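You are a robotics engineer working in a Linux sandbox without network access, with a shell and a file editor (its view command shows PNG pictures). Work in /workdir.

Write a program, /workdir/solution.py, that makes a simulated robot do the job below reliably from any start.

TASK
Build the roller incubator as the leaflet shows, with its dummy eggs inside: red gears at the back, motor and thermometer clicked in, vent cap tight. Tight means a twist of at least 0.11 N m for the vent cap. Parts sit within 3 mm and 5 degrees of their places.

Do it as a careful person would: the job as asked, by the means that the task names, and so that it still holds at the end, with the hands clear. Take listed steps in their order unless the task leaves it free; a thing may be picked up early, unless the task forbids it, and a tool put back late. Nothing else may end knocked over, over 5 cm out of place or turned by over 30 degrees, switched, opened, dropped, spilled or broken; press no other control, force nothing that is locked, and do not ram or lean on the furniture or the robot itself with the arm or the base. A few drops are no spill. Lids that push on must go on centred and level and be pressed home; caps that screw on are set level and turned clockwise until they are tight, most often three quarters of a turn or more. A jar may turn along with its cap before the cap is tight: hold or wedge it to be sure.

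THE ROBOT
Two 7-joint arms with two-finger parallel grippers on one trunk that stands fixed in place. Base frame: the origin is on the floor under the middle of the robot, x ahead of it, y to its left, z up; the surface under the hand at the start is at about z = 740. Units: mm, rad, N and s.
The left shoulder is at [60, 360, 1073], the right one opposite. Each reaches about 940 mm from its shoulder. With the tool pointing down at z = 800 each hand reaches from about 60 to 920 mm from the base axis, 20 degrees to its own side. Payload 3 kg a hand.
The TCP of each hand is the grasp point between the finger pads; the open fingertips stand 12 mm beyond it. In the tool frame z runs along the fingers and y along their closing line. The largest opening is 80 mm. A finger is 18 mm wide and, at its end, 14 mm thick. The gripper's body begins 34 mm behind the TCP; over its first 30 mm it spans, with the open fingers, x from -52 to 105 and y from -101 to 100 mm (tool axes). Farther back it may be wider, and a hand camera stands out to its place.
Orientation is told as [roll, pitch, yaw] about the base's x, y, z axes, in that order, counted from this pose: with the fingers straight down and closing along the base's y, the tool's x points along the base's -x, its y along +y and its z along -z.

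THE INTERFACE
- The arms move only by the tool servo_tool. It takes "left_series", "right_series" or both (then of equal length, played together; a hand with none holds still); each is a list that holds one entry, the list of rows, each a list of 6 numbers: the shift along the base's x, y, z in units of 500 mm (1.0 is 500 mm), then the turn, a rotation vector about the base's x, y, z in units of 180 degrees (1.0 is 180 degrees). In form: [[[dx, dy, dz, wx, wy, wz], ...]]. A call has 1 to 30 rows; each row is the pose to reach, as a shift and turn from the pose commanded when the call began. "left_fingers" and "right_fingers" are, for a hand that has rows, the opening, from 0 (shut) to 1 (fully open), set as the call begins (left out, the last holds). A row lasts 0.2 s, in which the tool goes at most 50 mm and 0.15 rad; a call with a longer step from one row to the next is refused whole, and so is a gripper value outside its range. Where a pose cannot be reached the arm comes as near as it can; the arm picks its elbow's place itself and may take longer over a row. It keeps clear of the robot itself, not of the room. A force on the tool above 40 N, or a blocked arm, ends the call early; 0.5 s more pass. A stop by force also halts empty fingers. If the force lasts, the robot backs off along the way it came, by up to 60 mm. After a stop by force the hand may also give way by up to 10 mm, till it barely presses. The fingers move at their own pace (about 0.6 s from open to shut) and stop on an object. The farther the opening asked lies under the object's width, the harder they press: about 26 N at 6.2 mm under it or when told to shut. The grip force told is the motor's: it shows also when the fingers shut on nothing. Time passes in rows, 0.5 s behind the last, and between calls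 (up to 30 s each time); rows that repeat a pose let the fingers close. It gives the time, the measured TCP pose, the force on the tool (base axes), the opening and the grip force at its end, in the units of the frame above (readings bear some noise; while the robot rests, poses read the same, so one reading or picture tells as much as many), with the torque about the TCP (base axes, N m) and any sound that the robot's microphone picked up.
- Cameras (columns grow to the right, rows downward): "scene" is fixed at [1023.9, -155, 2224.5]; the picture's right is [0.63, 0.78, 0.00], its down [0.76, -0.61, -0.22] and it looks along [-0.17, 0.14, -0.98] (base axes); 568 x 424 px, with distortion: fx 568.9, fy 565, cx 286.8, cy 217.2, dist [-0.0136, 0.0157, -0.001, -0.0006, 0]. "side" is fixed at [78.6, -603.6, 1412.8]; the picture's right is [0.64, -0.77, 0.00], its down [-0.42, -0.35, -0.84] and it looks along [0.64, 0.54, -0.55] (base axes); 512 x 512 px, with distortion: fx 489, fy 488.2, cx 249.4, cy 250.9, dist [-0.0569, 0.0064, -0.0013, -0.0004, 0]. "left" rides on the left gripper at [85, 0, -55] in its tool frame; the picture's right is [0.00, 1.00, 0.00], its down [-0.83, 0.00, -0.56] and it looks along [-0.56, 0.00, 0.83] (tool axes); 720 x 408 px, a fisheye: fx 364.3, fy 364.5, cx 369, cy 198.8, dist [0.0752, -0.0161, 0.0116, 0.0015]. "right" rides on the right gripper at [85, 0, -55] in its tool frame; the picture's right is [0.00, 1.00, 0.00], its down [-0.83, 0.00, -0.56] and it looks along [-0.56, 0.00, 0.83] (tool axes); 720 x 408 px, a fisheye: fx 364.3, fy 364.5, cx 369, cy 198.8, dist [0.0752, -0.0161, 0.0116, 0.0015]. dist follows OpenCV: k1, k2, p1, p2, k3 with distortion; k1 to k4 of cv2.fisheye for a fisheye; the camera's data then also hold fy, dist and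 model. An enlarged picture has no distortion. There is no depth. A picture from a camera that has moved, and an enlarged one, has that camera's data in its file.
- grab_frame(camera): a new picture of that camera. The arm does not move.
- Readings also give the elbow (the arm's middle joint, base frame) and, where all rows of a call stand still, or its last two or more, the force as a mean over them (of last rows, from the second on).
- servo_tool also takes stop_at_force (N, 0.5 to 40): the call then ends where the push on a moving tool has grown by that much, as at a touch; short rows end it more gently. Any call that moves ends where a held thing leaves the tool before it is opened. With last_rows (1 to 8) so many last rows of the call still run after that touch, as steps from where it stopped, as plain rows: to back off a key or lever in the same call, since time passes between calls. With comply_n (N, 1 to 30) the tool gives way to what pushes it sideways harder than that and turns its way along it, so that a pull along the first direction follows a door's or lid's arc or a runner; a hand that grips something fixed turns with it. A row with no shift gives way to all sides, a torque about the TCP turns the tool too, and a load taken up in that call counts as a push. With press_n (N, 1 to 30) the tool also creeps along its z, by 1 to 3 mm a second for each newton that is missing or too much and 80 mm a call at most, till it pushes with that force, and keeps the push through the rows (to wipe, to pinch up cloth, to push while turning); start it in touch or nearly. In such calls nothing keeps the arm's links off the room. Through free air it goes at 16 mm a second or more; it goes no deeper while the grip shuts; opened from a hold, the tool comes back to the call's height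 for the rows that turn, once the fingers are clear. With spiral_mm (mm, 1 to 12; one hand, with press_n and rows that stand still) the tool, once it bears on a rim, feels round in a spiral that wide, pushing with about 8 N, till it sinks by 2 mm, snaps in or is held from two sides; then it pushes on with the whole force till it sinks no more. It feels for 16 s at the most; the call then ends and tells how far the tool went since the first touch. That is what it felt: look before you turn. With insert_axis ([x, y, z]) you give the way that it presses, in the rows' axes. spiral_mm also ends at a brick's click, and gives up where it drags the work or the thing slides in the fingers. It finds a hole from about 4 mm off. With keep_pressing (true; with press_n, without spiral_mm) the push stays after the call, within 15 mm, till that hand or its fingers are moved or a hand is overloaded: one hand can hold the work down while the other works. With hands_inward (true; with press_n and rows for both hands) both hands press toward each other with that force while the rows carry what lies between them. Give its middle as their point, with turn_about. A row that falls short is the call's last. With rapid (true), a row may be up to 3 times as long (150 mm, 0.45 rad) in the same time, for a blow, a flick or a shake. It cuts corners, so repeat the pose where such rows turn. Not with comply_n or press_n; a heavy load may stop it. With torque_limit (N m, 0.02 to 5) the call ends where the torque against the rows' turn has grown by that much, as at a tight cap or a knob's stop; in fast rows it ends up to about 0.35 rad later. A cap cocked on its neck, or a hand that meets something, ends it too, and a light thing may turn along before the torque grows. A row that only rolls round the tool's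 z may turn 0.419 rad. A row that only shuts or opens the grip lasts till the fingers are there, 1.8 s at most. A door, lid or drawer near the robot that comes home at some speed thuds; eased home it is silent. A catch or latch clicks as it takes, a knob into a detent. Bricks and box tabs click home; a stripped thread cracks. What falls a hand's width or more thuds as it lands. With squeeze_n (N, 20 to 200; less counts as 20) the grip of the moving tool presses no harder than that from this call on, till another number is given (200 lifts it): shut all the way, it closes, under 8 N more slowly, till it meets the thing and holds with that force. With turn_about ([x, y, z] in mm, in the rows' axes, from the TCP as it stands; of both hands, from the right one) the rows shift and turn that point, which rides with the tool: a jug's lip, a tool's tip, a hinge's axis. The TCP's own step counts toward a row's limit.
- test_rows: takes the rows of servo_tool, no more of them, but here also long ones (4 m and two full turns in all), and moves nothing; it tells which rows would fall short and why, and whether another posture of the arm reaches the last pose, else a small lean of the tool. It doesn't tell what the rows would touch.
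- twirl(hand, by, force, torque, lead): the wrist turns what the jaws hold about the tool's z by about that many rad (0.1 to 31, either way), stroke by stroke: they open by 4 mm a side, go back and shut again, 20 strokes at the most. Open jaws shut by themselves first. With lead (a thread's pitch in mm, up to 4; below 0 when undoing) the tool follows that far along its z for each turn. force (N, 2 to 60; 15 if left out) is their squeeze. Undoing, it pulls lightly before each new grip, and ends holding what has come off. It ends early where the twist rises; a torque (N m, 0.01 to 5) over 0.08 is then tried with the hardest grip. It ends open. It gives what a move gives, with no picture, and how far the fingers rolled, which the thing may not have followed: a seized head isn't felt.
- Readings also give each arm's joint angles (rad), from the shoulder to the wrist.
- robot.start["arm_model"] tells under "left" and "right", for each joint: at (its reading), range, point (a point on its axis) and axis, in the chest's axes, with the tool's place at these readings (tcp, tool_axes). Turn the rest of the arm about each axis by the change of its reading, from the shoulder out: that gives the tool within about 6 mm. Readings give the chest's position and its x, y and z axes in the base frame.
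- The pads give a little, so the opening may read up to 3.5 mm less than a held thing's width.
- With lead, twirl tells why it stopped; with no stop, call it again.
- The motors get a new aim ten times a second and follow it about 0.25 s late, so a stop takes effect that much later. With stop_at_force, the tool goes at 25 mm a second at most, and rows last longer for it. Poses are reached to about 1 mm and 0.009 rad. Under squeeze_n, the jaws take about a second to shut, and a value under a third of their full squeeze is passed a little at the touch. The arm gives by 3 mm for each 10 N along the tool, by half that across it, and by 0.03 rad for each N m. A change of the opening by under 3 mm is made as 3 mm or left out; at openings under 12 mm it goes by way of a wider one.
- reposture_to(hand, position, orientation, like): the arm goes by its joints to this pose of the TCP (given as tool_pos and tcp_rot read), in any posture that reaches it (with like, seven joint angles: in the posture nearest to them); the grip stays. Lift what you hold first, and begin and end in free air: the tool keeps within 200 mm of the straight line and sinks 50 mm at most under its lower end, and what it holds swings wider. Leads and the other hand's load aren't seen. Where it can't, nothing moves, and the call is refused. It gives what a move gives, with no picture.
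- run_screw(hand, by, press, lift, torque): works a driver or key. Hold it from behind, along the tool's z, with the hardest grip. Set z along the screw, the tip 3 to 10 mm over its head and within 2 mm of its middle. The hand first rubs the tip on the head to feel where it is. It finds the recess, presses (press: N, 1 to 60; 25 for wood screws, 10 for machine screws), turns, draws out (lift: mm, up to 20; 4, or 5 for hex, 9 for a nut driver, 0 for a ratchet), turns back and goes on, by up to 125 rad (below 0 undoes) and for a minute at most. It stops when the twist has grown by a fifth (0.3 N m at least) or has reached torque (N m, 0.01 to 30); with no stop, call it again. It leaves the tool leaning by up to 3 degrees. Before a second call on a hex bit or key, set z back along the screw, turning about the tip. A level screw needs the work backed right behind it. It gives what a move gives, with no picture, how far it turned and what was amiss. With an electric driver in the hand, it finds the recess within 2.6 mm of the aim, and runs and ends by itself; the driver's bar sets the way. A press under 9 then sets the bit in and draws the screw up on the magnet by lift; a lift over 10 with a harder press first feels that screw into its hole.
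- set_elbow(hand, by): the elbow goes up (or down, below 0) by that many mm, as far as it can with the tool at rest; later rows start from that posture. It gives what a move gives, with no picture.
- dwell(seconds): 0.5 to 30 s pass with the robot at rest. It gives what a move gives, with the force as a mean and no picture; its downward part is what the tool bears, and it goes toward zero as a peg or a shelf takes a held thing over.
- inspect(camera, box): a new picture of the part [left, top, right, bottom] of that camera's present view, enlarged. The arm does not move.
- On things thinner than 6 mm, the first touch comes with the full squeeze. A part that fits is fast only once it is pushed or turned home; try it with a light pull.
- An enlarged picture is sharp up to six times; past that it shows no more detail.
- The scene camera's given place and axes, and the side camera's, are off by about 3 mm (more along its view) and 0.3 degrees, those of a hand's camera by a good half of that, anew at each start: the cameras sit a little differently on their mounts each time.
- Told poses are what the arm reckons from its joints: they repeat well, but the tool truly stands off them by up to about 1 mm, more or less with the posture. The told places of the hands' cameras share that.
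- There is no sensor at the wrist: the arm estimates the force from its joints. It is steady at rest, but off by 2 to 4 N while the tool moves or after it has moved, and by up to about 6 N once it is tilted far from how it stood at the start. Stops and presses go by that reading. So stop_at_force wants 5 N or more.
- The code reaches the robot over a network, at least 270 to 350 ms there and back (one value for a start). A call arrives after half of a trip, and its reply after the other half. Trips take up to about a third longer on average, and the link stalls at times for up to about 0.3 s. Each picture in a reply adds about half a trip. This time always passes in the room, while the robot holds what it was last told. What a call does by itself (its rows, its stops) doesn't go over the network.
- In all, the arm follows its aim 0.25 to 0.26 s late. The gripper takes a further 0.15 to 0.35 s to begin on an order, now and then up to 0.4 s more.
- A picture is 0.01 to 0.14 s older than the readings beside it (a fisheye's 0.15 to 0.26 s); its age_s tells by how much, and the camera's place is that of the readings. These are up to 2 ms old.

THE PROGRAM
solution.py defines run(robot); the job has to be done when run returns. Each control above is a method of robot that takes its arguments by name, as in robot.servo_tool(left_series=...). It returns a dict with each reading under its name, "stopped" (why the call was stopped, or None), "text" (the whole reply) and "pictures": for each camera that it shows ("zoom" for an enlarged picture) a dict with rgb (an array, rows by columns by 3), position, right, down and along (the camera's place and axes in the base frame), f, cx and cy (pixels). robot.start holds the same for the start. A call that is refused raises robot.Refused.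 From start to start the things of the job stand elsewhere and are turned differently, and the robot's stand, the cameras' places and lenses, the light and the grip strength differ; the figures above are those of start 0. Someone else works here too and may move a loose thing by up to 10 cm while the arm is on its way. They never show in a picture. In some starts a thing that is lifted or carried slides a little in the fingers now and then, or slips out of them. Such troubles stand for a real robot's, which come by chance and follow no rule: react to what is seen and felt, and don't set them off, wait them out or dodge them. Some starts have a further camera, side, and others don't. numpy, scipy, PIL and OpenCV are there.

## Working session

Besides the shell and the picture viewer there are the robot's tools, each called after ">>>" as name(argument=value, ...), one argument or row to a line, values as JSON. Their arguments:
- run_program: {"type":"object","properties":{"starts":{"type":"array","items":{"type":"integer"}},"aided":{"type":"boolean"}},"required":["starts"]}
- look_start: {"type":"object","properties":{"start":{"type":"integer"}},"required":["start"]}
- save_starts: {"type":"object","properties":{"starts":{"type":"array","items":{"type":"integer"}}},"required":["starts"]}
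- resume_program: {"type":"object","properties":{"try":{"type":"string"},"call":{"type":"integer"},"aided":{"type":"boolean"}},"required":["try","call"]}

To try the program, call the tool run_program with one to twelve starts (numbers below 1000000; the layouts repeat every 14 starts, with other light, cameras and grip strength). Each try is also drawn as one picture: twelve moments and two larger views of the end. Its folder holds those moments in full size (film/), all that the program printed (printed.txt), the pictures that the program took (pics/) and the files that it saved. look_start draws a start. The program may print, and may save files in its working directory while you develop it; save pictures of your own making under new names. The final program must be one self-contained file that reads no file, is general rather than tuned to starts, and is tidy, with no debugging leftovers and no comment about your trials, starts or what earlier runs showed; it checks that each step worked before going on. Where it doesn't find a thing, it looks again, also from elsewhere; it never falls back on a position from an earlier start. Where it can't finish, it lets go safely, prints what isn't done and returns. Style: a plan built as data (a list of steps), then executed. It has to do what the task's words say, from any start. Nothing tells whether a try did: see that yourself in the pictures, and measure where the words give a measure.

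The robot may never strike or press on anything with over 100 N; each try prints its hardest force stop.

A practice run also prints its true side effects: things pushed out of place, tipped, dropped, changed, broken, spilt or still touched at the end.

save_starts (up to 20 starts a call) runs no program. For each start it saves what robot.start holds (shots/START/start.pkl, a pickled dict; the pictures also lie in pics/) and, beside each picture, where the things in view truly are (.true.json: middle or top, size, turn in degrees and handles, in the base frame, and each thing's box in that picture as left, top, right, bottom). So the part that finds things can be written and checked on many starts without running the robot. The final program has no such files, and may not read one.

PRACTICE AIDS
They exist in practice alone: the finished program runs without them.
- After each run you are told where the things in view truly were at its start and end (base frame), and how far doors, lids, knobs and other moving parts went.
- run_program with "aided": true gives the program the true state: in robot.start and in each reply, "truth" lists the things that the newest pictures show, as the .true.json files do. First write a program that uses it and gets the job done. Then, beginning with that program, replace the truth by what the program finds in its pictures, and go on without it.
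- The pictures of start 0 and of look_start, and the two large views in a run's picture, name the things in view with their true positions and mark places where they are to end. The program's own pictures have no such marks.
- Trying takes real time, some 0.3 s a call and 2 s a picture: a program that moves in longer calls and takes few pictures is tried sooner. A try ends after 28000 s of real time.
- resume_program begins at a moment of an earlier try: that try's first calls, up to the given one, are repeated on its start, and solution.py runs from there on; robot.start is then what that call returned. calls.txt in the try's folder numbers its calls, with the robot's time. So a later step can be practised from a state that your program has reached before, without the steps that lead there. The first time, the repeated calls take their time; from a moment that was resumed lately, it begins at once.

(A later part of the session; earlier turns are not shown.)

```bash
cd /workdir; cat src/f_plan.py src/g_bench.py
```

```text
# ---------------------------------------------------------------- room to move, and routes

MAP_LOW, MAP_HIGH = np.array([300, -780]), np.array([1150, 820])
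TALL = TABLE + 280
STEEPEST = 62 * DEG

# How far each finger opens beyond the thing, how much room it wants beside it (mm), and what that costs.
OPENINGS = ((10, 6, 0.0), (5, 3, 0.4), (2.5, 2, 1.2), (1.7, 1, 2.5))

Hop = namedtuple("Hop", "cost arm grip choice pick pick_play put put_play last")
Drag = namedtuple("Drag", "cost arm tool opening way")


class Thing:
    """A thing on the table: its pose T, its Hold while it is in a hand, and how often each arm's grips have failed on it."""

    def __init__(self, kind, T):
        self.kind, self.T, self.hold, self.done = kind, T, None, False
        self.setbacks, self.confirmed, self.drawn = np.zeros((2, len(kind.grips))), None, None

    @property
    def body(self):
        return self.kind.solids, self.T

    def patch(self):
        """The corner cell and the heights of this thing on the map."""
        if self.drawn is None or self.drawn[0] is not self.T:
            points = apply(self.T, skin(self.kind, 10))
            low = np.maximum(np.floor(points.min(0)[:2]) - 2, MAP_LOW)
            heights = top_view(*self.body, grid(low, points.max(0) + 2, 1.0))[0]
            self.drawn = self.T, (low - MAP_LOW).astype(int), heights.astype(np.float32)
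        return self.drawn[1:]


def finger_points(width, play=0.0):
    """Points on the fingers in the tool's frame, as they sweep from this width outward by `play`."""
    rings = ((12, 9, 14), (3, 9, 14), (-6, 9, 14), (-12, 10.5, 18), (-18, 10.5, 22), (-24, 10.5, 26), (-34, 10.5, 26))
    return np.array([(x, s * (width / 2 + y), z) for z, half, thick in rings for s in (-1, 1)
                     for x in (-half, 0, half) for y in np.linspace(0, thick + play, 4)])


def fingertips(offsets, yaw_step, lean_step):
    """Tool poses that touch the origin with the lowest edge of a fingertip, this far along the closing line."""
    return np.array([tool_pose((0, 0, 0), yaw * DEG, lean * DEG) @ pose((9 * np.sign(lean), offset, -12)) for offset in offsets
                     for yaw in range(0, 360, yaw_step) for lean in range(-40, 41, lean_step)])


def flat_spots(kind, T):
    """Points spread over the level parts of a thing's top."""
    local = skin(kind, 6)
    lattice = np.stack(np.meshgrid(*np.linspace(local.min(0) + 2.7, local.max(0) - 2.7, 5).T), -1).reshape(-1, 3)
    spots = np.unique(np.round(apply(T, lattice) * [1, 1, 0], 1), axis=0)
    heights = top_view(kind.solids, T, spots[:, None] + 2 * np.array([0 * X, X, -X, Y, -Y]))[0]
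    spots[:, 2] = heights[:, 0]
    return spots[(heights.min(1) > heights.max(1) - 1) & (heights[:, 0] > TABLE)]


def spread_over(poses, points):
    """These points of a frame, at each of the poses."""
    return points @ poses[:, :3, :3].transpose(0, 2, 1) + poses[:, None, :3, 3]


def cells(points):
    index = np.clip(np.round(points[..., :2] - MAP_LOW), 0, MAP_HIGH - MAP_LOW - 1).astype(int)
    return index[..., 0], index[..., 1]


def ground_map(pictures, things):
    """The map without the things: the table top, nan in the open air round it, and rising where it is hidden.

    Furniture beside the table may mirror its colour, so only the nearer side edge is trusted, on both sides of the base.
    """
    floor, votes = grid(MAP_LOW, MAP_HIGH, 5.0, TABLE), 0
    for picture in pictures:
        uv = picture.project(floor)
        votes = votes + picture.shows(uv) * np.where(likeness("table", picture.sample(uv, picture.tint)) > 0.5, 1.5, -1)
    known = np.uint8(Relief(np.full(MAP_HIGH - MAP_LOW, TABLE, np.float32), things).height > TABLE)[::5, ::5]
    top = cv2.morphologyEx(np.uint8(votes > 0) | known, cv2.MORPH_OPEN, np.ones((3, 3)))
    labels = cv2.connectedComponents(top)[1]
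    top = labels == np.bincount(labels[top > 0]).argmax()
    base = (things[0].T[1, 3] - MAP_LOW[1]) / 5
    half = np.abs(np.median([np.flatnonzero(row)[[0, -1]] for row in top if row.any()], 0) - base).min()
    right, left = int(base - half), int(base + half)
    behind = np.arange(len(top))[:, None] >= np.median(top.argmax(0)[right:left]) + 1
    hidden = np.uint8(behind & ~top & (cv2.dilate(known, np.ones((15, 15))) == 0))
    labels = cv2.connectedComponents(cv2.morphologyEx(hidden, cv2.MORPH_OPEN, np.ones((3, 3))))[1]
    hidden = np.isin(labels, labels[-1][labels[-1] > 0])
    ground = np.where(behind, np.minimum(TABLE + hidden * (10 + 20 * np.cumsum(hidden, 0, dtype=int)), TALL), np.nan)
    outside = np.maximum(right - np.arange(top.shape[1]), np.arange(top.shape[1]) - left)
    ground[:, outside > -3], ground[:, outside > 10] = np.nan, TALL
    return np.kron(ground, np.ones((5, 5))).astype(np.float32)


class Relief:
    """How high things stand over each square millimetre."""

    def __init__(self, ground, things):
        self.height, self.grown = np.nan_to_num(ground, nan=TABLE), {}
        for thing in things:
            (i, j), patch = thing.patch()
            part = self.height[i:i + patch.shape[0], j:j + patch.shape[1]]
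            np.maximum(part, patch[:part.shape[0], :part.shape[1]], out=part)
        self.room = cv2.distanceTransform(np.uint8((self.height <= TABLE) & ~np.isnan(ground)), cv2.DIST_L2, 5)

    def above(self, points, margin):
        """How far these points lie above all that stands within `margin` beside them."""
        if margin not in self.grown:
            shape = cv2.MORPH_ELLIPSE if margin < 8 else cv2.MORPH_RECT
            self.grown[margin] = cv2.dilate(self.height, cv2.getStructuringElement(shape, (2 * margin + 1,) * 2))
        return points[..., 2] - self.grown[margin][cells(points)]

    def clearance(self, poses, points, margin):
        """For each pose, the least of `above` over these points of its frame."""
        return np.concatenate([self.above(spread_over(poses[i:i + 500], points), margin).min(1)
                               for i in range(0, len(poses) + 1, 500)])

    def effort(self, arm, tools):
        """The cost of each tool pose; inf where the arm can't reach it or more than its fingers would touch."""
        if len(tools) > 4000:
            return np.concatenate([self.effort(arm, tools[i:i + 4000]) for i in range(0, len(tools), 4000)])
        cost, angles, elbow, wrist = arm.postures(tools)
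        links = np.stack([tools[:, :3, 3] - HAND_LENGTH * tools[:, :3, 2], wrist, (2 * wrist + elbow) / 3], 1)
        cost[self.above(links, 45).min(1) < 75] = np.inf
        fit = np.flatnonzero(np.isfinite(cost))
        cost[fit] += np.where(self.clearance(tools[fit], HAND, 5) > 3, 0, np.inf)
        fit = np.flatnonzero(np.isfinite(cost))
        cost[fit] += 0.8 * (self.clearance(tools[fit], HAND, 14) < 5)
        return cost + 0.1 * np.abs(angles[:, 6]) + 3 * (1 + tools[:, 2, 2])

    def holds(self, arms, kind, places):
        """By place, arm and grip: the cost of holding the thing there, its best turn, and the fingers' play."""
        tools = np.array(places)[:, None, None] @ np.array(kind.turns) @ np.array([g.T for g in kind.grips])[:, None]
        widths = np.broadcast_to(np.array([g.width for g in kind.grips])[:, None], tools.shape[:3])
        upright = (np.abs(tools[..., 2, 1]) < 0.4) & (tools[..., 2, 2] < -math.cos(STEEPEST))
        fingers, play = np.full(tools.shape[:3], np.inf), np.zeros(tools.shape[:3])
        for width in np.unique(widths):
            left = upright & (widths == width)
            for extra, margin, cost in OPENINGS[::-1]:
                extra = min(extra, kind.play, (OPEN - width) / 2)
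                left[left] = self.clearance(tools[left], finger_points(width, extra), margin) > 1
                fingers[left], play[left] = cost + 8 * np.abs(tools[left][:, 2, 1]), extra
        costs, free = np.stack([fingers] * len(arms), 1), np.isfinite(fingers)
        for k, arm in enumerate(arms):
            costs[:, k][free] += self.effort(arm, tools[free])
        turn = costs.argmin(-1)
        return costs.min(-1), turn, np.take_along_axis(play[:, None], turn[..., None], -1)[..., 0]

    def stations(self, arms, thing, count=8):
        """Places on the bare table where a thing can be put down to be gripped anew."""
        kind, spots = thing.kind, grid(MAP_LOW, MAP_HIGH, 20.0, TABLE).reshape(-1, 3)
        rests = kind.rests[:2] + [rest for rest in kind.rests[2:] if same_side_up(kind, rest, thing.T)]
        far = np.sort([np.linalg.norm((spots - arm.shoulder)[:, :2], axis=1) for arm in arms], 0)
        room = self.room[cells(spots)]
        worth = np.minimum(room, 90) - np.maximum(far[0] - 720, 0) / 2 + 15 * (far[1] < 780)
        worth[room < kind.solids[0].half[:2].min() + 20] = -np.inf
        places, points = [], skin(kind, 10)
        for _ in range(count):
            spot = spots[worth.argmax()]
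            worth[np.linalg.norm(spots - spot, axis=1) < 90] = -np.inf
            for rest in rests:
                places += [pose(spot, Z * yaw * DEG) @ rest for yaw in range(0, kind.sweep(rest), 15)]
        return [T for T in places if self.room[cells(apply(T, points))].min() > 10]

    def route(self, arms, thing, goals, stations=(), straight=False):
        """The first hop of the thing's cheapest way to one of the goals by way of any stations, or None.

        With `straight`, the hand has to arrive along the thing's own axis.
        """
        kind, places = thing.kind, [thing.T, *goals, *stations]
        costs, turn, play = self.holds(arms, kind, places)
        costs[0] += 4 * thing.setbacks
        to_go = np.array([np.inf] + [0] * len(goals) + [np.inf] * len(stations))
        if straight:
            costs[to_go == 0] += [np.inf if g.T[2, 2] > -0.999 else 0 for g in kind.grips]
        for k, T in enumerate(stations, 1 + len(goals)):
            costs[k] += (middle(kind, T)[2] - TABLE) / 20 + gap(T, thing.T)[0] / 800
        for _ in range(4):
            onward = costs[1:] + to_go[1:, None, None]
            total = costs + onward.min(0) + [g.cost + 3 for g in kind.grips]
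            to_go = np.minimum(to_go, total.min((1, 2)))
        if not np.isfinite(to_go[0]):
            return None
        a, g = np.unravel_index(total[0].argmin(), total[0].shape)
        end = 1 + onward[:, a, g].argmin()
        return Hop(to_go[0], arms[a], kind.grips[g], (a, g), kind.turns[turn[0, a, g]], play[0, a, g],
                   places[end] @ kind.turns[turn[end, a, g]], play[end, a, g], end <= len(goals))

    def can_hold(self, arms, kind, T):
        return bool(np.isfinite(self.holds(arms, kind, [T])[0]).any())

    def slideways(self, arms, kind, T, own):
        """Costs and shifts by which a thing can slide over the table to where it can be gripped, or toward there."""
        points, ways = apply(T, skin(kind, 6)), [np.zeros(3)]
        room = np.clip(self.room[cells(points)].min() - 1.5, 0.5, 3)
        for heading, far in itertools.product(range(0, 360, 15), (20, 40, 70, 100, 140)):
            way = apply(pose(turn=Z * heading * DEG), X * far)
            swept = cells(points + np.linspace(0, way, 15)[:, None])
            if np.all((self.room[swept] >= room) | (own.room[swept] < 1.5)):
                ways.append(way)
        apart = np.linalg.norm(np.array(ways)[:, None] - ways, axis=-1)
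        costs = self.holds(arms, kind, [shifted(T, way) for way in ways])[0].min((1, 2)) + apart[0] / 40
        costs = (costs + apart / 8 + 4 * (apart > 0)).min(1)
        return [(costs[k], ways[k]) for k in np.argsort(costs) if costs[k] < costs[0] - 2]

    def drag(self, arms, kind, T):
        """How to slide a thing that can't be gripped, with a fingertip on its top; or None."""
        own = Relief(np.full_like(self.height, TABLE), [Thing(kind, T)])
        ways, spots = self.slideways(arms, kind, T, own), flat_spots(kind, T)

        def drags(arm, opening, tips):
            tools, touch = np.array([pose(spot) @ tips for spot in spots]).reshape(-1, 4, 4), np.repeat(spots, len(tips), 0)
            fingers = finger_points(opening)
            fit = np.flatnonzero((own.clearance(tools, fingers, 1) > -1) & (self.clearance(tools, fingers, 3) > 2))
            fit = fit[np.isfinite(self.effort(arm, tools[fit]))]
            fit = fit[np.isfinite(own.effort(arm, tools[fit]))]
            tools, touch = tools[fit[::1 + len(fit) // 1500]], touch[fit[::1 + len(fit) // 1500]]
            lever = (touch - middle(kind, T)) * [1, 1, 0]
            for cost, way in ways if len(fit) else ():
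                cost = cost + np.abs(lever @ np.cross(Z, unit(way))) / 8 + np.linalg.norm(lever, axis=1) / 30
                cost[np.isinf(top_view(kind.solids, T, touch + unit(way) * (touch[:, 2:] - TABLE) * 0.45)[0])] = np.inf
                for moved in [pose(way * share) @ tools for share in np.linspace(0, 1, 4)]:
                    cost += self.effort(arm, moved) * 0.4 + np.where(self.clearance(moved, fingers, 3) > 2, 0, np.inf)
                if np.isfinite(cost.min()):
                    yield Drag(cost.min(), arm, tools[cost.argmin()], opening, way)

        for opening, tips in ((0, fingertips([0], 20, 10)), (OPEN, fingertips([-OPEN / 2 - 7, OPEN / 2 + 7], 10, 5))):
            found = [drag for arm in arms for drag in itertools.islice(drags(arm, opening, tips), 10)]
            if found:
                return min(found, key=lambda drag: drag.cost)
        return None


# ---------------------------------------------------------------- moving about and looking

HOVER = 70.0
PLAIN, SURE, LIKELY = 0.7, 0.62, 0.5
SEARCH_LOW, SEARCH_HIGH = np.array([520, -680]), np.array([1080, 780])
SLANTED, STEEP = (5, 15, -5, -15, -25), (30, 20)


class Bench:
    """The robot, and what it knows of the things on the table."""

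    def __init__(self, robot):
        self.robot, self.readings = robot, dict(robot.start)
        self.arms = [Arm(robot, self.readings, name) for name in ("left", "right")]
        self.things, self.ground = [], np.full(MAP_HIGH - MAP_LOW, TABLE + 120, np.float32)
        self.sides = itertools.cycle((45, 70, 30))

    def of(self, kind):
        return [thing for thing in self.things if thing.kind is kind]

    def bodies(self, *without):
        return [thing.body for thing in self.things if thing not in without]

    def relief(self, *without):
        return Relief(self.ground, [thing for thing in self.things if thing not in without])

    def park(self, arm):
        place = tool_pose((480, arm.side * 400, 1100))
        if not arm.at(place):
            self.glide(arm, place)

    def travel(self, arm, target, load=None, opening=None):
        """Park the other arm, and take this one to the target."""
        for other in self.arms:
            if other is not arm:
                self.park(other)
        self.glide(arm, target, load, opening)

    def glide(self, arm, target, load=None, opening=None):
        """Go to the target over all that is in the way; a load (a held thing) is carried no higher than need be."""
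        start, relief = arm.T, self.relief(load)
        points = np.vstack([HAND, finger_points(0, 40)])
        lowest = TABLE + min(165, 60 + gap(start, target)[0] / 2)
        if load:
            points, lowest = np.vstack([HAND, finger_points(arm.width), apply(load.hold.T, skin(load.kind, 8))]), TABLE
        ways = []
        for pull in (0, 60, 120, 180):
            bends = [shifted(T, -Z * T[2, 3]) for T in (start, *[shifted(T, -X * pull) for T in (start, target) if pull], target)]
            legs = [arm.between(A, B, 20) for A, B in zip(bends, bends[1:])]
            path, ends = np.array([bends[0]] + sum(legs, [])), np.cumsum([len(leg) for leg in legs])
            need = np.maximum(20 - relief.clearance(path, points, 14), lowest)
            slope = np.linspace(start[2, 3], min(start[2, 3], target[2, 3]) if load else target[2, 3], len(path))
            height, corners = 0, []
            for i, T in enumerate(path):
                if i in ends or (i and need[i:i + 2].max() > height):
                    corners.append(shifted(T, Z * max(height, slope[i])))
                if need[i:i + 2].max() > height:
                    height = need[i:i + 6].max() if load else need.max()
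                    corners.append(shifted(T, Z * max(height, slope[i])))
            path[:, 2, 3] = np.maximum(height, slope)
            ways.append((height + pull * (2 if load else 0.5) + 30 * np.isinf(arm.postures(path)[0]).sum(), corners))
        arm.go(*min(ways, key=lambda way: way[0])[1], target, opening=opening)

    def look(self, arm):
        picture = Picture(self.robot.grab_frame(camera=arm.name)["pictures"][arm.name], [(finger_shadow(arm.width), arm.T)])
        picture.tool, picture.arm = arm.T, arm
        picture.T = arm.camera(picture, arm.mount)
        return picture

    def view(self, arm, point, distance, sides, pitches=SLANTED):
        """A picture of the point from this far off, from the first of these sides and pitches (degrees) that is in reach."""
        heading, relief = math.atan2(*(point - arm.shoulder)[1::-1]), self.relief()
        for far, side, pitch in itertools.product(distance + np.arange(0, 240, 30), sides, pitches):
            T = tool_pose((0, 0, 0), heading + side * DEG, pitch * DEG)
            T[:3, 3] = point - apply(T, CAMERA_AT + CAMERA_ALONG * far)
            if np.isfinite(relief.effort(arm, shifted(T, -Z * 15)[None])[0]) and arm.reaches(T) \
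                    and relief.clearance(T[None], finger_points(0, 40), 14)[0] > 20:
                try:
                    self.travel(arm, T, opening=OPEN)
                except Trouble as trouble:
                    print(f"Looking from short of the place meant, as {trouble}.")
                return [self.look(arm)]
        return []

    def close_views(self, kind, T):
        """Pictures of a thing's place from both sides, not the same as last time, and from above."""
        point, far = middle(kind, T), 140 + 1.3 * np.linalg.norm(kind.solids[0].half[:2])
        arm, side = min(self.arms, key=lambda arm: np.linalg.norm(point - arm.shoulder)), next(self.sides)
        return self.view(arm, point, far, [-side]) + self.view(arm, point, far, [side]) \
            + self.view(arm, point, far + 30, (60, 0, 100, -60, -100, 130, -130), STEEP)

    def overview(self):
        """Pictures of the whole table from above."""
        pictures = []
        for arm in self.arms:
            for x, y, opening in ((690, 430, OPEN), (660, 200, 0)):
                self.travel(arm, tool_pose((x, arm.side * y, 1080), 0, 10 * DEG), opening=opening)
                pictures.append(self.look(arm))
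        return pictures

    def search(self, pictures, kind, others, low=SEARCH_LOW, high=SEARCH_HIGH):
        """Sightings of a kind of thing on the bare table."""
        bare, large = Relief(self.ground, []), kind.solids[0].half.max() > 85
        return sightings(pictures, kind, low, high, others, lambda T: large or bare.above(middle(kind, T), 45) > -20)

    def leads(self, pictures, thing):
        """Poses worth a closer look for the thing: good sightings, then spots that nothing explains, then poor sightings."""
        kind, others, bare = loaded(thing.kind), self.bodies(thing), Relief(self.ground, [])
        found = self.search(pictures, kind, others)[:3]
        odd = [pose(spot) @ kind.rests[0] for spot in odd_spots(pictures, SEARCH_LOW, SEARCH_HIGH, others)
               if bare.above(spot, 45) > -5 and bare.room[cells(spot)] > 15]
        note("leads", [(round(s.score, 2), s.T[:2, 3].round()) for s in found], [T[:2, 3] for T in odd])
        good = LIKELY if thing.kind.seats else PLAIN
        return [s.T for s in found if s.score > good] + odd[:3] + [s.T for s in found if 0.3 < s.score <= good]

    def survey(self):
        """Find the base, gauge the cameras on it, then find everything else."""
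        for _ in range(2):
            pictures = self.overview()
            found = sightings(pictures, BASE, SEARCH_LOW, SEARCH_HIGH, count=2)
            if found and found[0].score > 0.4:
                break
        else:
            raise Trouble("the incubator's base is not to be seen")
        centre = apply(found[0].T, Z * 50)
        for arm in self.arms[::-1]:
            pictures += [p for side, far in ((-55, 300), (0, 220), (55, 300)) for p in self.view(arm, centre, far, [side])]
        base = calibrate(self.arms, pictures, found[0].T)
        note("base", round(base.score, 2), base.T[:3, 3])
        self.things = [Thing(BASE, base.T)]
        self.ground = ground_map(pictures, self.things)
        doubtful = [kind for kind in KIT if not self.take_in(kind, pictures, False)]
        for kind in doubtful:
            self.take_in(kind, pictures, True)
        self.ground = ground_map(pictures, self.things)

    def take_in(self, kind, pictures, insist):
        """Add a thing of this kind and what it holds, if the pictures show it plainly or, insisting, close ones do."""
        found = self.search(pictures, loaded(kind), self.bodies())
        note(kind.name, [(round(s.score, 2), s.T[:2, 3].round()) for s in found[:2]])
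        plain = bool(found) and found[0].score > PLAIN
        if plain or insist:
            thing = Thing(kind, found[0].T if found else self.things[0].T)
            self.things.append(thing)
            if not plain:
                self.ground = ground_map(pictures, self.things)
                pictures += self.find(thing, self.leads(pictures, thing))
            for part, seat in kind.seats:
                T = thing.T @ seat
                self.things.append(Thing(part, sight(best_views(pictures, part, T), part, T, SEATED, self.bodies(), 1.5).T))
        return plain

    def spot(self, thing, lead):
        """Look closely round a pose; returns the best sighting of the thing there, and the pictures."""
        kind, others = loaded(thing.kind), self.bodies(thing)
        point = middle(kind, lead)
        pictures, low, high = self.close_views(kind, lead), point[:2] - 130, point[:2] + 130
        found = self.search(pictures, kind, others, low, high) + [sight(pictures, kind, lead, ON_TABLE, others)]
        if max(s.score for s in found) < 0.75 and kind.grips:
            askew = [sight(pictures, kind, shifted(s.T, Z * up), ANYHOW, others, coarse=4)
                     for s in distinct(kind, found, 4) for up in (0, 5)]
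            highest = self.relief(thing).height[cells(grid(low, high, 3))].max() - TABLE
            askew += sightings_askew(pictures, kind, low, high, others, min(highest, 135))
            note("  flat", [(round(s.score, 2), s.T[:3, 3].round()) for s in distinct(kind, found, 2)], "askew", [(round(s.score, 2), s.T[:3, 3].round()) for s in distinct(kind, askew, 2)])
            found += [Sighting(score - (0.05 if any(same_side_up(kind, rest, T) for rest in kind.rests) else 0.12), T)
                      for score, T in askew]
        return max(found, key=lambda s: s.score), pictures

    def find(self, thing, leads):
        """Look closely at the leads, then wherever else the whole table hints at the thing; returns the pictures."""
        def all_leads():
            yield from leads
            for _ in range(2):
                yield from self.leads(self.overview(), thing)

        best, pictures = LIKELY, []
        for lead in all_leads():
            seen, views = self.spot(thing, lead)
            note("find", thing.kind.name, round(seen.score, 2), middle(thing.kind, seen.T), seen.T[:3, 2])
            if seen.score > best:
                best, thing.T, pictures = seen.score, seen.T, views
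                note("  truth", thing)
            if best > SURE:
                break
        if not pictures:
            raise Trouble(f"the {thing.kind.name} is not to be found")
        return pictures

    def still_there(self, arm, thing):
        """Take the thing's place afresh from this hand's camera; False if it is not where it was believed."""
        before = thing.T
        seen = sight([self.look(arm)], thing.kind, before, ON_TABLE, self.bodies(thing))
        far, turn = difference(thing.kind, seen.T, before)
        note("  sees", thing.kind.name, round(seen.score, 2), seen.T[:3, 3] - before[:3, 3], round(turn / DEG, 1))
        unmoved = far < 4 and (turn < 4 * DEG or thing.kind is EGG)
        if seen.score > (0.55 if unmoved else 0.75):
            thing.T = seen.T
            return unmoved
        if thing.confirmed is before:
            return True
        self.find(thing, [before])
        if difference(thing.kind, thing.T, before)[0] < 3:
            thing.confirmed = thing.T
        return False
```

```bash
cd /workdir; cat src/h_job.py; cat dev/wrap.py
```

```text
# ---------------------------------------------------------------- handling

NUDGES = [np.array((x, y, 0.0)) for x, y in ((0, 0), (1.5, 1.5), (-1.5, -1.5), (1.5, -1.5))]
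CAP_TWIST, CAP_PITCH = 0.17, 2.5
LANDMARKS = Kind("base", [Solid(s.kind, "clear" if s.colour in ("yellow", "brass") else s.colour, s.frame, s.half, s.bore)
                          for s in BASE.solids])


def raised(tool, by):
    """The tool drawn up, straight as far as the fingers' closing line allows."""
    return shifted(tool, unit(Z - tool[:3, 1] * tool[2, 1]) * by)


def above(arm, tool):
    return arm.T[2, 3] - tool[2, 3]


def gripping(hop):
    """Whether the fingers still have the thing between them."""
    return hop.arm.width > hop.grip.width - min(4.5, hop.grip.width / 2)


class Handler(Bench):
    def pick(self, thing, hop):
        """Grip the thing and lift it clear; False if it is not where the plan took it to be."""
        arm, grip = hop.arm, hop.grip
        self.travel(arm, shifted(raised(thing.T @ hop.pick @ grip.T, 25), Z * (HOVER - 25)), opening=OPEN)
        if not self.still_there(arm, thing):
            return False
        tool = thing.T @ hop.pick @ grip.T
        arm.fingers(grip.width + 2 * hop.pick_play)
        arm.move(raised(tool, 25))
        stopped = arm.move(tool, stop_at_force=7)["stopped"]
        if gap(arm.T, tool)[0] > 3.5:
            raise Trouble(f"the fingers met something on their way to the {thing.kind.name}")
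        if stopped:
            arm.move(shifted(arm.T, Z))
        arm.fingers(0)
        note("  grip", bool(stopped), arm.T[:3, 3] - tool[:3, 3], arm.width, grip.width, arm.reading("force"))
        if not gripping(hop) or arm.width > grip.width + 1.5:
            raise Trouble(f"the fingers missed the {thing.kind.name}")
        held = pose(apply(inv(arm.T), tool[:3, 3]) * [1, 0, 1]) @ inv(grip.T)
        thing.hold = Hold(self.look(arm), thing.kind, held, self.bodies(thing))
        arm.go(shifted(arm.T, Z * 25), pace=12)
        return True

    def let_go(self, arm, opening):
        """Open the fingers this far, or less if they catch on something, and draw the hand up; then open them fully."""
        before = arm.width
        if arm.fingers(opening) < opening - 2.5:
            arm.fingers((before + arm.width) / 2)
        arm.move(raised(arm.T, 25), pace=12)
        arm.move(shifted(arm.T, Z * (HOVER - 25)))
        arm.fingers(OPEN)

    def aim(self, thing, hop, site=None):
        """The tool pose that brings the held thing to the hop's end, by a fresh look at the thing and at the site."""
        arm, target = hop.arm, hop.put
        if not gripping(hop):
            raise Trouble(f"the {thing.kind.name} slipped out")
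        picture = self.look(arm)
        thing.hold.follow(picture)
        thing.T = picture.tool @ thing.hold.T
        note("  truth", thing)
        if site:
            kind = LANDMARKS if site.kind is BASE else site.kind
            seen = refine([picture], kind, site.T, (0.5, 0.5, 0.1, 1e-4, 1e-4, 0.001), self.bodies(site), coarse=2)
            note("  site", round(seen.score, 2), seen.T[:3, 3] - site.T[:3, 3])
            if seen.score > 0.3:
                target = seen.T @ inv(site.T) @ target
        return target @ inv(thing.hold.T)

    def set_down(self, thing, hop):
        """Put the held thing down, loose, at the hop's end."""
        self.travel(hop.arm, shifted(hop.put @ inv(thing.hold.T), Z * 22), thing)
        tool = self.aim(thing, hop)
        hop.arm.go(shifted(tool, Z * 10))
        hop.arm.move(shifted(tool, -Z * 3), stop_at_force=6)
        note("  set", hop.arm.T[:3, 3] - tool[:3, 3], hop.arm.reading("force"), hop.arm.width)
        thing.T, thing.hold = hop.put, None
        self.let_go(hop.arm, hop.grip.width + 2 * hop.put_play)
        self.still_there(hop.arm, thing)

    def install(self, thing, hop, step):
        """Lower the held thing into its seat, make it fast as the step says, let go and check it."""
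        arm, site = hop.arm, self.of(step.on)[0]
        self.travel(arm, shifted(hop.put @ inv(thing.hold.T), Z * (step.entry + 20)), thing)
        for nudge in NUDGES:
            tool, arm.clicks = shifted(self.aim(thing, hop, site), nudge), 0
            arm.go(shifted(tool, Z * (step.entry + 8)))
            arm.move(shifted(tool, -Z * 3), pace=3, stop_at_force=6)
            note("  set", arm.T[:3, 3] - tool[:3, 3], arm.reading("force"), arm.width)
            for _ in range(2):
                if step.short < above(arm, tool) < step.entry + 5:
                    arm.feel(10, 4)
                    note("  felt", arm.T[:3, 3] - tool[:3, 3], rotvec(arm.T @ inv(tool)) / DEG, arm.reading("force"))
            if above(arm, tool) <= step.short:
                break
            arm.go(shifted(arm.T, Z * (step.entry + 20 - above(arm, tool))), pace=12)
        else:
            raise Trouble(f"the {thing.kind.name} won't go in")
        thing.T, thing.hold = hop.put, None
        thing.done = step.finish(self, thing, hop, tool)
        if not thing.done:
            raise Trouble(f"the {thing.kind.name} does not sit right")

    def leave(self, thing, hop, home):
        """Let go of the seated thing; it has to be seen at its place."""
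        self.let_go(hop.arm, hop.grip.width + 2 * hop.put_play)
        return self.in_place(hop.arm, thing)

    def click(self, thing, hop, home):
        """Press the seated thing down till it is heard to click: in the grip, then harder, with the fingertips on its top."""
        arm = hop.arm
        for spiral in (2.5, 4, 4):
            if not arm.clicks:
                arm.feel(30, spiral)
                note("  press", arm.T[:3, 3] - home[:3, 3], rotvec(arm.T @ inv(home)) / DEG, arm.reading("force"))
        self.let_go(arm, hop.grip.width + 2 * hop.put_play)
        if arm.clicks:
            return True
        tips, top = apply(home, finger_points(0)), apply(thing.T, Z * skin(thing.kind, 5)[:, 2].max())
        tool = shifted(home, top - tips[tips[:, 2] < tips[:, 2].min() + 1].mean(0))
        arm.fingers(0)
        arm.go(shifted(tool, Z * 25))
        arm.move(shifted(tool, -Z * 14), stop_at_force=33)
        note("  push", arm.T[:3, 3] - tool[:3, 3], arm.reading("force"))
        down = above(arm, tool) < 1
        self.let_go(arm, 0)
        return arm.clicks > 0 or down and self.in_place(arm, thing)

    def screw(self, thing, hop, home):
        """Turn the seated cap till it is tight. If it binds before it has run down its thread, it is cocked: undo it."""
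        arm, rolled, bound = hop.arm, 0.0, False
        for _ in range(4):
            reply = arm.call("twirl", hand=arm.name, by=12, force=20, torque=CAP_TWIST, lead=CAP_PITCH)
            rolled, bound = rolled + abs(reply["fingers rolled"]), "torque" in (reply["stopped"] or "")
            note("  twirl", arm.T[:3, 3] - home[:3, 3], arm.reading("torque"), reply["fingers rolled"])
            if reply["stopped"]:
                break
        tight = bound and rolled > 3 * math.pi
        if not tight:
            arm.call("twirl", hand=arm.name, by=-min(rolled + 6, 30), force=20, lead=-CAP_PITCH)
        self.let_go(arm, hop.grip.width + 2 * hop.put_play)
        return tight

    def in_place(self, arm, thing):
        """Whether the pictures show the thing at its place: one from where the hand stands, or else close ones."""
        for views in (lambda: [self.look(arm)], lambda: self.close_views(thing.kind, thing.T)):
            pictures = views()
            spread = (1, 1, 0.1, 0.005, 0.005, 0.02) if len(pictures) == 1 else (1.5, 1.5, 1, 0.02, 0.02, 0.02)
            seen = sight(pictures, thing.kind, thing.T, spread, self.bodies(thing), coarse=1.5)
            far, turn = difference(thing.kind, seen.T, thing.T)
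            note("  left", round(seen.score, 2), seen.T[:3, 3] - thing.T[:3, 3], rotvec(seen.T @ inv(thing.T)) / DEG)
            note("  truth", thing)
            if seen.score > (SURE if len(pictures) == 1 else LIKELY) and far < 2.5 and turn < 4 * DEG:
                thing.T = seen.T
                return True
        return False

    def slide(self, thing, drag):
        """Draw the thing over the table with a fingertip on its top."""
        arm, before = drag.arm, thing.T
        self.travel(arm, shifted(drag.tool, Z * HOVER), opening=OPEN)
        if not self.still_there(arm, thing):
            return
        tool = shifted(drag.tool, middle(thing.kind, thing.T) - middle(thing.kind, before))
        arm.fingers(drag.opening)
        arm.move(shifted(tool, Z * 10))
        arm.move(shifted(tool, -Z * 4), stop_at_force=6)
        note("  touch", arm.T[:3, 3] - tool[:3, 3], arm.reading("force"))
        arm.move(arm.T, shifted(arm.T, drag.way), pace=8, press_n=7, insert_axis=[0, 0, -1])
        note("  slid", drag.way, arm.T[:3, 3] - tool[:3, 3], arm.reading("force"))
        self.let_go(arm, drag.opening)
        thing.T = shifted(thing.T, drag.way)
        self.still_there(arm, thing)

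    def make(self, thing, move, step=None):
        """Carry out a drag or a hop. If it goes wrong, free the hand and find the thing again."""
        origin = thing.T
        try:
            if isinstance(move, Drag):
                self.slide(thing, move)
            elif self.pick(thing, move):
                origin = thing.T
                self.install(thing, move, step) if move.last else self.set_down(thing, move)
        except Trouble as trouble:
            print(f"Trying again, as {trouble}.")
            self.free_hand(thing, move, origin)
            self.find(thing, [thing.T])

    def free_hand(self, thing, move, origin):
        """After a move has gone wrong: put the thing back if it is still held, or note where it fell; open the hand."""
        arm = move.arm
        if thing.hold:
            arm.fingers(0)
        if isinstance(move, Hop) and (not thing.hold or gripping(move)):
            thing.setbacks[move.choice] += 1
        if thing.hold and gripping(move):
            try:
                self.set_down(thing, move._replace(put=origin @ move.pick, put_play=move.pick_play))
            except Trouble:
                if thing.hold and arm.fingers(0) and gripping(move):
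                    raise
        if thing.hold:
            thing.T, thing.hold = shifted(origin, (arm.T[:3, 3] - middle(thing.kind, origin)) * [1, 1, 0]), None
        if arm.width < OPEN - 3:
            self.let_go(arm, arm.width if isinstance(move, Drag) else move.grip.width + 2 * move.pick_play)

    def next_move(self, things, goal, straight):
        """The cheapest thing to take toward the goal, with its first hop, or failing that a drag; or None."""
        reliefs = {thing: self.relief(thing) for thing in things}
        planners = (lambda t, r: r.route(self.arms, t, [goal], (), straight),
                    lambda t, r: r.route(self.arms, t, [goal], r.stations(self.arms, t), straight),
                    lambda t, r: None if r.can_hold(self.arms, t.kind, t.T) else r.drag(self.arms, t.kind, t.T))
        for planner, bearable in zip(planners, (10, np.inf, np.inf)):
            moves = [(thing, planner(thing, relief)) for thing, relief in reliefs.items()]
            moves = [(thing, move) for thing, move in moves if move and move.cost < bearable]
            if moves:
                return min(moves, key=lambda pair: pair[1].cost)
        for thing, other in itertools.product(things, self.things):
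            if other.kind.grips and not other.done and 0 < gap(other.T, thing.T)[0] < 300:
                freed = self.relief(thing, other)
                if freed.can_hold(self.arms, thing.kind, thing.T) and planners[1](thing, freed):
                    move = self.aside(other, lambda places: [gap(T, thing.T)[0] > 320 for T in places])
                    if move:
                        return other, move
        return None

    def aside(self, thing, suit):
        """A move that takes the thing, the same side up, toward one of the free places that `suit` approves of."""
        relief = self.relief(thing)
        places = [T for T in relief.stations(self.arms, thing) if same_side_up(thing.kind, T, thing.T)]
        places = [T for T, suits in zip(places, suit(places) if places else ()) if suits]
        hop = places and relief.route(self.arms, thing, places)
        if hop:
            return hop._replace(last=False)
        return None if relief.can_hold(self.arms, thing.kind, thing.T) else relief.drag(self.arms, thing.kind, thing.T)

    def goal(self, step):
        site = self.of(step.on)[0]
        return (site.T if site.done or step.on is BASE else self.things[0].T @ pose(Z * 40)) @ pose(step.at)

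    def fit(self, step):
        """Bring one part to its place."""
        things, doubts = [thing for thing in self.of(step.kind) if not thing.done], 2
        for _ in range(14):
            found = self.next_move(things, self.goal(step), step.kind is CAP)
            if found:
                note("move", *found)
                self.make(*found, step)
            elif doubts:
                doubts -= 1
                for thing in things:
                    self.find(thing, [thing.T])
            else:
                raise Trouble(f"there is no way to bring the {step.kind.name}")
            if any(thing.done for thing in things):
                return
        raise Trouble(f"the {step.kind.name} did not get to its place")

    def fetch_early(self, plan):
        """Move aside those parts that the growing incubator would shut in."""
        for kind in dict.fromkeys(step.kind for step in plan):
            last = max(i for i, step in enumerate(plan) if step.kind is kind)
            built = [Thing(step.kind, self.goal(step)) for step in plan[:last]]
            for thing in self.of(kind):
                gone = {step.kind for step in plan[:last + 1]}
                later = Relief(self.ground, built + [t for t in self.things if t.kind not in gone])
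                for _ in range(8):
                    if later.can_hold(self.arms, kind, thing.T):
                        break
                    move = self.aside(thing, lambda places: later.holds(self.arms, kind, places)[0].min((1, 2)) < 2)
                    if not move:
                        break
                    note("early", thing, move)
                    self.make(thing, move)

    def stand_down(self):
        """Lower whatever a hand still holds till it bears, let go, and take both hands clear."""
        for arm in self.arms:
            try:
                if any(thing.hold for thing in self.things) and 2 < arm.width < OPEN - 3:
                    arm.move(shifted(arm.T, Z * (TABLE - arm.T[2, 3])), stop_at_force=6)
                    self.let_go(arm, arm.width + 10)
                self.park(arm)
            except (Trouble, self.robot.Refused) as trouble:
                print(f"The {arm.name} hand stays where it is, as {trouble}.")


# ---------------------------------------------------------------- the job

# Each step: the part, what it goes on, where (mm, in that thing's frame), how deep it slides in,
# how much of that may be left to the finish, and how it is finished.
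Step = namedtuple("Step", "kind on at entry short finish", defaults=(2, Handler.leave))
PLAN = [
    Step(POT, BASE, (-45, -92, 40), 10),
    Step(PAN, BASE, (-8, 26, 40), 6),
    Step(MOTOR, BASE, (45, -92, 40), 12, 10, Handler.click),
    *[Step(ROLLER, BASE, (0, y, 78), 13) for y in SLOTS],
    *[Step(BAR, BASE, (x, 26, 91), 9) for x in (68, -68)],
    *[Step(EGG, BASE, (x, y, 99.8), 4) for x, y in ((24.3, 26), (-30.5, 70), (-30.5, -18))],
    Step(COVER, BASE, (0, 0, 40), 10),
    Step(THERMOMETER, COVER, (0, -92, 98), 28, 24, Handler.click),
    Step(CAP, COVER, (0, 92, 91), 10, 7.7, Handler.screw),
]


def run(robot):
    handler, to_do = Handler(robot), list(PLAN)
    try:
        handler.survey()
        handler.fetch_early(PLAN)
        while to_do:
            handler.fit(to_do[0])
            to_do.pop(0)
        print("The incubator is built.")
    except (Trouble, robot.Refused) as trouble:
        print(f"Giving up, as {trouble}. Not fitted: {', '.join(step.kind.name for step in to_do)}.")
    finally:
        handler.stand_down()


import pickle, time, traceback, os
np.set_printoptions(precision=1, suppress=True, linewidth=200)
KINDS = {k.name: k for k in (POT, PAN, MOTOR, ROLLER, BAR, EGG, COVER, THERMOMETER, CAP, BASE, RACK, CRADLE, STAND)}
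RESUME = None
INJECT = {}
DROPPED = set()
import builtins
LOG = []
def print(*what):
    LOG.append(' '.join(str(w) for w in what)); open('log.txt', 'w').write('\n'.join(LOG) + '\n')
class Counting:
    def __init__(self, robot):
        self.robot, self.start, self.Refused, self.n, self.looks, self.h = robot, robot.start, robot.Refused, 0, {}, None
    def __getattr__(self, name):
        def call(**k):
            held = [t for t in self.h.things if t.hold] if self.h else []
            if INJECT and name == 'servo_tool' and held and 'stop_at_force' not in k and 'press_n' not in k and not any('fingers' in q for q in k):
                t = held[0]; hold = t.hold
                if not hasattr(hold, 'fate'):
                    hold.calls = 0; hold.fate = RNG.choice([0, 1], p=[0.3, 0.7]) if RNG.random() < INJECT.get(t.kind.name.split()[-1], 0) and t.kind not in DROPPED else -1
                hold.calls += 1
                if hold.fate == hold.calls - 1:
                    key = [q for q in k if 'series' in q][0]; rows = k[key][0]; hand = key.split('_')[0]; DROPPED.add(t.kind)
                    m = len(rows) if hold.fate == 0 else RNG.integers(1, min(len(rows), 5) + 1) if RNG.random() < 0.6 else RNG.integers(1, len(rows) + 1)
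                    self.robot.servo_tool(**{key: [rows[:m]]}); w = self.h.readings[hand + '_width']
                    self.robot.servo_tool(**{key: [[[0] * 6]], hand + '_fingers': min(1, (w + 12) / 80)})
                    r = dict(self.robot.servo_tool(**{key: [[[0] * 6]], hand + '_fingers': 0})); self.n += 3
                    print('INJECT', t.kind.name, self.n, np.array(r[hand + '_tool_pos']), r[hand + '_width'], 'thud' in r['text']); r['stopped'] = 'the held thing left the tool'
                    return r
            self.n += 1
            r = getattr(self.robot, name)(**k)
            for line in r['text'].split('\n'):
                if not line.startswith(('left', 'right', 'chest', 'time', 'stop', 'fingers rolled', 'strokes')) and name != 'grab_frame' and line.strip(): print(f'      #{self.n} {name}:', line[:200])
            if r.get('stopped') and 'as much as was asked' not in r['stopped']: print(f'      #{self.n} {name} stopped:', r['stopped'].split(';')[0][:200], [np.array(r[a + '_tool_pos']) for a in ('left', 'right')])
            if name == 'grab_frame' and self.h:
                self.truth = r.get('truth')
                self.looks[self.n] = dict(hand=k['camera'], state=state(self.h), truth=r.get('truth'))
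            return r
        return call
def state(h):
    return dict(things=[(t.kind.name, t.T, dict(done=t.done, held=t.hold.T if t.hold else None)) for t in h.things], mounts=[a.mount for a in h.arms],
                readings={k: v for k, v in h.readings.items() if k not in ('pictures', 'truth', 'text')})
def restore(h, d):
    h.readings.update(d['readings']); h.things = []
    for n, T, v in d['things']:
        h.things.append(Thing(KINDS[n], T)); vars(h.things[-1]).update(v)
    for a, m in zip(h.arms, d['mounts']): a.mount = m
    if 'ground' in d: h.ground = np.kron(d['ground'], np.ones((5, 5), np.float32))
def describe(thing, move):
    def lean(T):
        return round(math.copysign(math.acos(min(1, -T[2, 2])), -T[2, 0]) / DEG)
    if isinstance(move, Drag):
        return f"DRAG{move.opening:.0f} {move.arm.name[0]}{lean(move.tool)} {move.way[:2].round()}"
    return f"{move.arm.name[0]}{lean(thing.T @ move.pick @ move.grip.T)}>{lean(move.put @ move.grip.T)} w{move.grip.width}" \
        f" [{move.cost:.0f}]" + ("" if move.last else f" via {move.put[:2, 3].round()}")
def note(*what):
    if what[0] in ('move', 'early'): what = (what[0], what[1].kind.name, describe(*what[1:]))
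    if what[0].strip() == 'truth':
        t = what[1]; P = apply(t.T, skin(t.kind, 3)); L = apply(inv(t.T), P); c = apply(t.T, (L.min(0) + L.max(0)) / 2)
        O = [o for o in C.truth or () if t.kind.name.split()[-1] == o['name'].split()[-1]]
        if not O: return
        o = min(O, key=lambda o: np.linalg.norm(c - o['centre'])); what = ('   TRUE-est', o['centre'] - c, 'yaw', o['yaw'], 'tilt', o.get('tilt'))
    print(f'{C.n:4d}', *what)
def run(robot):
    global C, RNG
    RNG = np.random.default_rng(int(robot.start['pictures']['scene']['rgb'].sum()) if 'scene' in robot.start.get('pictures', {}) else 0)
    C = Counting(robot); first = -2; t0 = time.time()
    if RESUME:
        d = pickle.load(open(RESUME, 'rb')); C.start = dict(d['readings']); C.n = d['n']; first = d['next']
    h = C.h = Handler(C)
    if RESUME: restore(h, d)
    try:
        for k in range(first, len(PLAN)):
            pickle.dump(dict(state(h), ground=h.ground[::5, ::5], n=C.n, next=k), open(f'state{k}.pkl', 'wb'))
            print(f'== {k} call {C.n} t={h.readings["time"]:.0f} real={time.time()-t0:.0f}')
            h.survey() if k == -2 else h.fetch_early(PLAN) if k == -1 else h.fit(PLAN[k])
        h.stand_down()
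        print('ALL DONE', C.n, round(h.readings['time']), round(time.time() - t0))
    except Exception:
        print(traceback.format_exc(limit=-3)); print('FAILED', k, C.n, repr(__import__('sys').exc_info()[1])[:150])
    builtins.print('\n'.join(l[:110] for l in LOG if 'Trying' in l and 'left the tool' not in l or 'INJECT' in l)[-700:]); builtins.print(LOG[-1])
    pickle.dump(C.looks, open('looks.pkl', 'wb'))
```

```bash
cd /workdir; for s in 112 123 120; do echo "#### $s"; grep -n -B7 -A10 -E "missed|sit right|not to be" runs/024_start$s/log.txt | cut -c1-200 | head -75; done
```

```text
#### 112
32-  59   set [-0.  -0.1 -0.2] [-1.4  0.   1.1] 36.7
33-  64   left 0.73 [ 0.7  0.2 -0. ] [-0.3 -0.2  0. ]
34-  64    TRUE-est [0.2 0.7 0. ] yaw 37.0 tilt 0
35-== 1 call 64 t=181 real=441
36-  64 move water pan l0>0 w6 [3]
37-  68   sees water pan 0.78 [ 0.2 -0.9  0. ] 0.4
38-  72   grip False [-0.2  0.2  0.1] 0.0 6 [-0.3 -1.2  2.4]
39:Trying again, as the fingers missed the water pan.
40-  82 find water pan 0.76 [590.5 445.6 741.4] [-0.  0.  1.]
41-  82    TRUE-est [-0.5 -0.6 -0.5] yaw -91.0 tilt 0
42-  82 move water pan l0>0 w6 [3]
43-  84   sees water pan 0.75 [-0.6 -0.5  0. ] 0.2
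44-  88   grip False [ 0.4  0.6 -0. ] 5.2 6 [ 0.2 -3.2  2.3]
45-INJECT water pan 93 [600.9 422.1 787.7] 0.0 False
46-Trying again, as the left arm was stopped: the held thing left the tool.
47- 106 find water pan 0.75 [600.7 421.1 741.5] [-0.  0.  1.]
48- 106    TRUE-est [ 0.3 -0.1 -0.6] yaw -102.0 tilt 0
49- 106 move water pan l0>0 w6 [3]
--
89-      #183 servo_tool: the right tool went since the first touch: [-11.6, -0.2, -0.2]
90- 183   press [-16.9 -19.9 -26.5] [ 2.8 -1.5  0.9] [ 7.1 -1.9  8.5]
91- 190   push [ 2.   0.8 -2.5] [-1.3  2.7 20.9]
92- 195   left 0.46 [-0.3 -3.9 -0.1] [0.  0.  0.1]
93- 195    TRUE-est [-14.8  -8.3   5. ] yaw -142.0 tilt 90
94- 202   left 0.42 [ 2.1 -0.2 -2.8] [-1.1 -5.  -1.8]
95- 202    TRUE-est [-14.8  -8.3   5. ] yaw -142.0 tilt 90
96:Trying again, as the turning motor does not sit right.
97- 210   flat [(0.37, array([805., -47., 780.])), (0.15, array([935.,  -2., 757.]))] askew [(0.54, array([ 804., -163.,  807.])), (0.53, array([ 797., -154.,  802.]))]
98- 210 find turning motor 0.49 [ 824.9 -163.1  807.8] [ 1. -0.  0.]
99- 221 leads [(0.36, array([905., 213.])), (0.34, array([933., 214.])), (0.34, array([908., 210.]))] [array([722., 401.])]
100- 228   flat [(0.25, array([786., 372., 788.])), (0.25, array([791., 370., 788.]))] askew [(0.48, array([799., 391., 885.])), (0.46, array([801., 397., 886.]))]
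101- 228 find turning motor 0.41 [801.9 376.1 881.4] [ 0.  -1.  -0.2]
102- 237   flat [(0.29, array([786., 232., 762.])), (0.28, array([805., 243., 788.]))] askew [(0.44, array([813., 242., 791.])), (0.38, array([816., 188., 775.]))]
103- 237 find turning motor 0.39 [811.8 241.5 770.4] [-0. -0. -1.]
104- 239   flat [(0.49, array([819., 179., 757.])), (0.46, array([819., 223., 762.]))] askew [(0.52, array([824., 179., 765.])), (0.48, array([821., 223., 763.]))]
105- 239 find turning motor 0.49 [817.6 200.1 757. ] [-0.1  1.  -0. ]
106- 247   flat [(0.28, array([800., 225., 788.])), (0.27, array([783., 222., 762.]))] askew [(0.34, array([779., 243., 746.])), (0.33, array([790., 228., 795.]))]
--
115- 274   flat [(0.32, array([953., 209., 740.])), (0.29, array([950., 210., 740.]))] askew [(0.52, array([1030.,  330.,  850.])), (0.48, array([1017.,  332.,  810.]))]
116- 274 find turning motor 0.47 [1023.2  330.8  830.2] [-0.3  0.  -1. ]
117-Traceback (most recent call last):
118-  File "solution.py", line 1592, in make
119-    self.install(thing, move, step) if move.last else self.set_down(thing, move)
120-    ~~~~~~~~~~~~^^^^^^^^^^^^^^^^^^^
121-  File "solution.py", line 1511, in install
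122:    raise Trouble(f"the {thing.kind.name} does not sit right")
123:<run_path>.Trouble: the turning motor does not sit right
124-
125-During handling of the above exception, another exception occurred:
126-
127-Traceback (most recent call last):
128-  File "solution.py", line 1657, in fit
129-    self.make(*found, step)
130-    ~~~~~~~~~^^^^^^^^^^^^^^
131-  File "solution.py", line 1596, in make
132-    self.find(thing, [thing.T])
133-    ~~~~~~~~~^^^^^^^^^^^^^^^^^^
134-  File "solution.py", line 1386, in find
135:    raise Trouble(f"the {thing.kind.name} is not to be found")
136:<run_path>.Trouble: the turning motor is not to be found
137-
138:FAILED 2 274 Trouble('the turning motor is not to be found')
#### 123
46-      #92 servo_tool: the left tool went since the first touch: [-1.4, -1.2, -0.1]
47-      #92 servo_tool stopped: stopped in row 3 (left hand): it sank and bears again, or is held from two sides [array([754.5,  19. , 805.1]), array([ 479.9, -399.3, 1099.6])]
48-  92   felt [-1.6 -1.4 -0.1] [-0.1 -0.6 -0.2] [-0.4  1.6  0.4]
49-  97   left 0.76 [ 0.  -3.9 -0.2] [-0.7 -0.8 -0.1]
50-  97    TRUE-est [-1.9 -2.2 -0.6] yaw -90.0 tilt 0
51- 104   left 0.72 [-1.6 -2.7  1.4] [ 0.2  2.4 -0.4]
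52- 104    TRUE-est [-1.9 -2.2 -0.6] yaw -90.0 tilt 0
53:Trying again, as the water pan does not sit right.
54- 111   flat [(0.72, array([754.,  19., 780.]))] askew [(0.83, array([754.,  19., 787.])), (0.74, array([754.,  20., 782.]))]
55- 111 find water pan 0.72 [754.   19.3 781.5] [-0.  0.  1.]
56- 111    TRUE-est [ 0.   0.7 -0.6] yaw -90.0 tilt 0
57- 111 move water pan l0>0 w6 [4]
58- 114   sees water pan 0.73 [ 1.9 -0.8 -0. ] 0.2
59- 118   grip False [ 0.1 -0.1  0.4] 5.0 6 [-1.   0.7  0.1]
60- 122   in hand 385 0.7 [-0.   0.   0.3] 0.0
61- 122    TRUE-est [0.2 2.4 0.1] yaw -90.0 tilt 0
62- 122   site 0.47 [ 0.2 -2.2 -0.6]
63- 124   set [-0.3 -0.1  0.4] [-0.7  0.6 -0.1] 5.0
#### 120
148- 330   set [ 0.6  0.8 -0.4] [-1.5  0.5  1.9] 12.2
149- 335   left 0.74 [ 0.8  0.6 -0. ] [ 0.3  0.  -0.2]
150- 335    TRUE-est [ 0.6 -1.4 -0. ] yaw -90.0 tilt 0
151-== 8 call 335 t=802 real=1113
152- 335 move keeper bar l-30>-30 w13 [12] via [660. 540.]
153- 338   sees keeper bar 0.85 [-0.3 -0.2  0. ] 0.0
154- 342   grip False [-0.3  0.  -0.4] 0.0 13 [ 0.4 -0.1  2.1]
155:Trying again, as the fingers missed the keeper bar.
156- 353 find keeper bar 0.85 [591.1 135.8 746. ] [-0. -0.  1.]
157- 353    TRUE-est [ 0.9 -0.8  0. ] yaw -83.0 tilt 0
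158- 353 move keeper bar DRAG0 l0 [-17.  10.]
159- 355   sees keeper bar 0.84 [-0.1  0.4 -0. ] 0.0
160- 358   touch [1.  0.3 0.1] [-1.6  0.   1.3]
161- 359   slid [-17.3  10.    0. ] [-15.4   9.8   0. ] [-0.5 -1.5  5.8]
162- 364   sees keeper bar 0.84 [ 0.4 -0.6 -0. ] 0.0
163- 364 move keeper bar l-20>-20 w13 [13] via [660. 540.]
164- 367   sees keeper bar 0.87 [ 0.  -0.6  0. ] 0.0
165- 371   grip False [-0.1 -0.6 -0.3] 12.2 13 [ 0.3 -0.3  1.9]
--
213-  File "solution.py", line 1657, in fit
214-    self.make(*found, step)
215-    ~~~~~~~~~^^^^^^^^^^^^^^
216-  File "solution.py", line 1596, in make
217-    self.find(thing, [thing.T])
218-    ~~~~~~~~~^^^^^^^^^^^^^^^^^^
219-  File "solution.py", line 1386, in find
220:    raise Trouble(f"the {thing.kind.name} is not to be found")
221:<run_path>.Trouble: the dummy egg is not to be found
222-
223:FAILED 10 464 Trouble('the dummy egg is not to be found')
```

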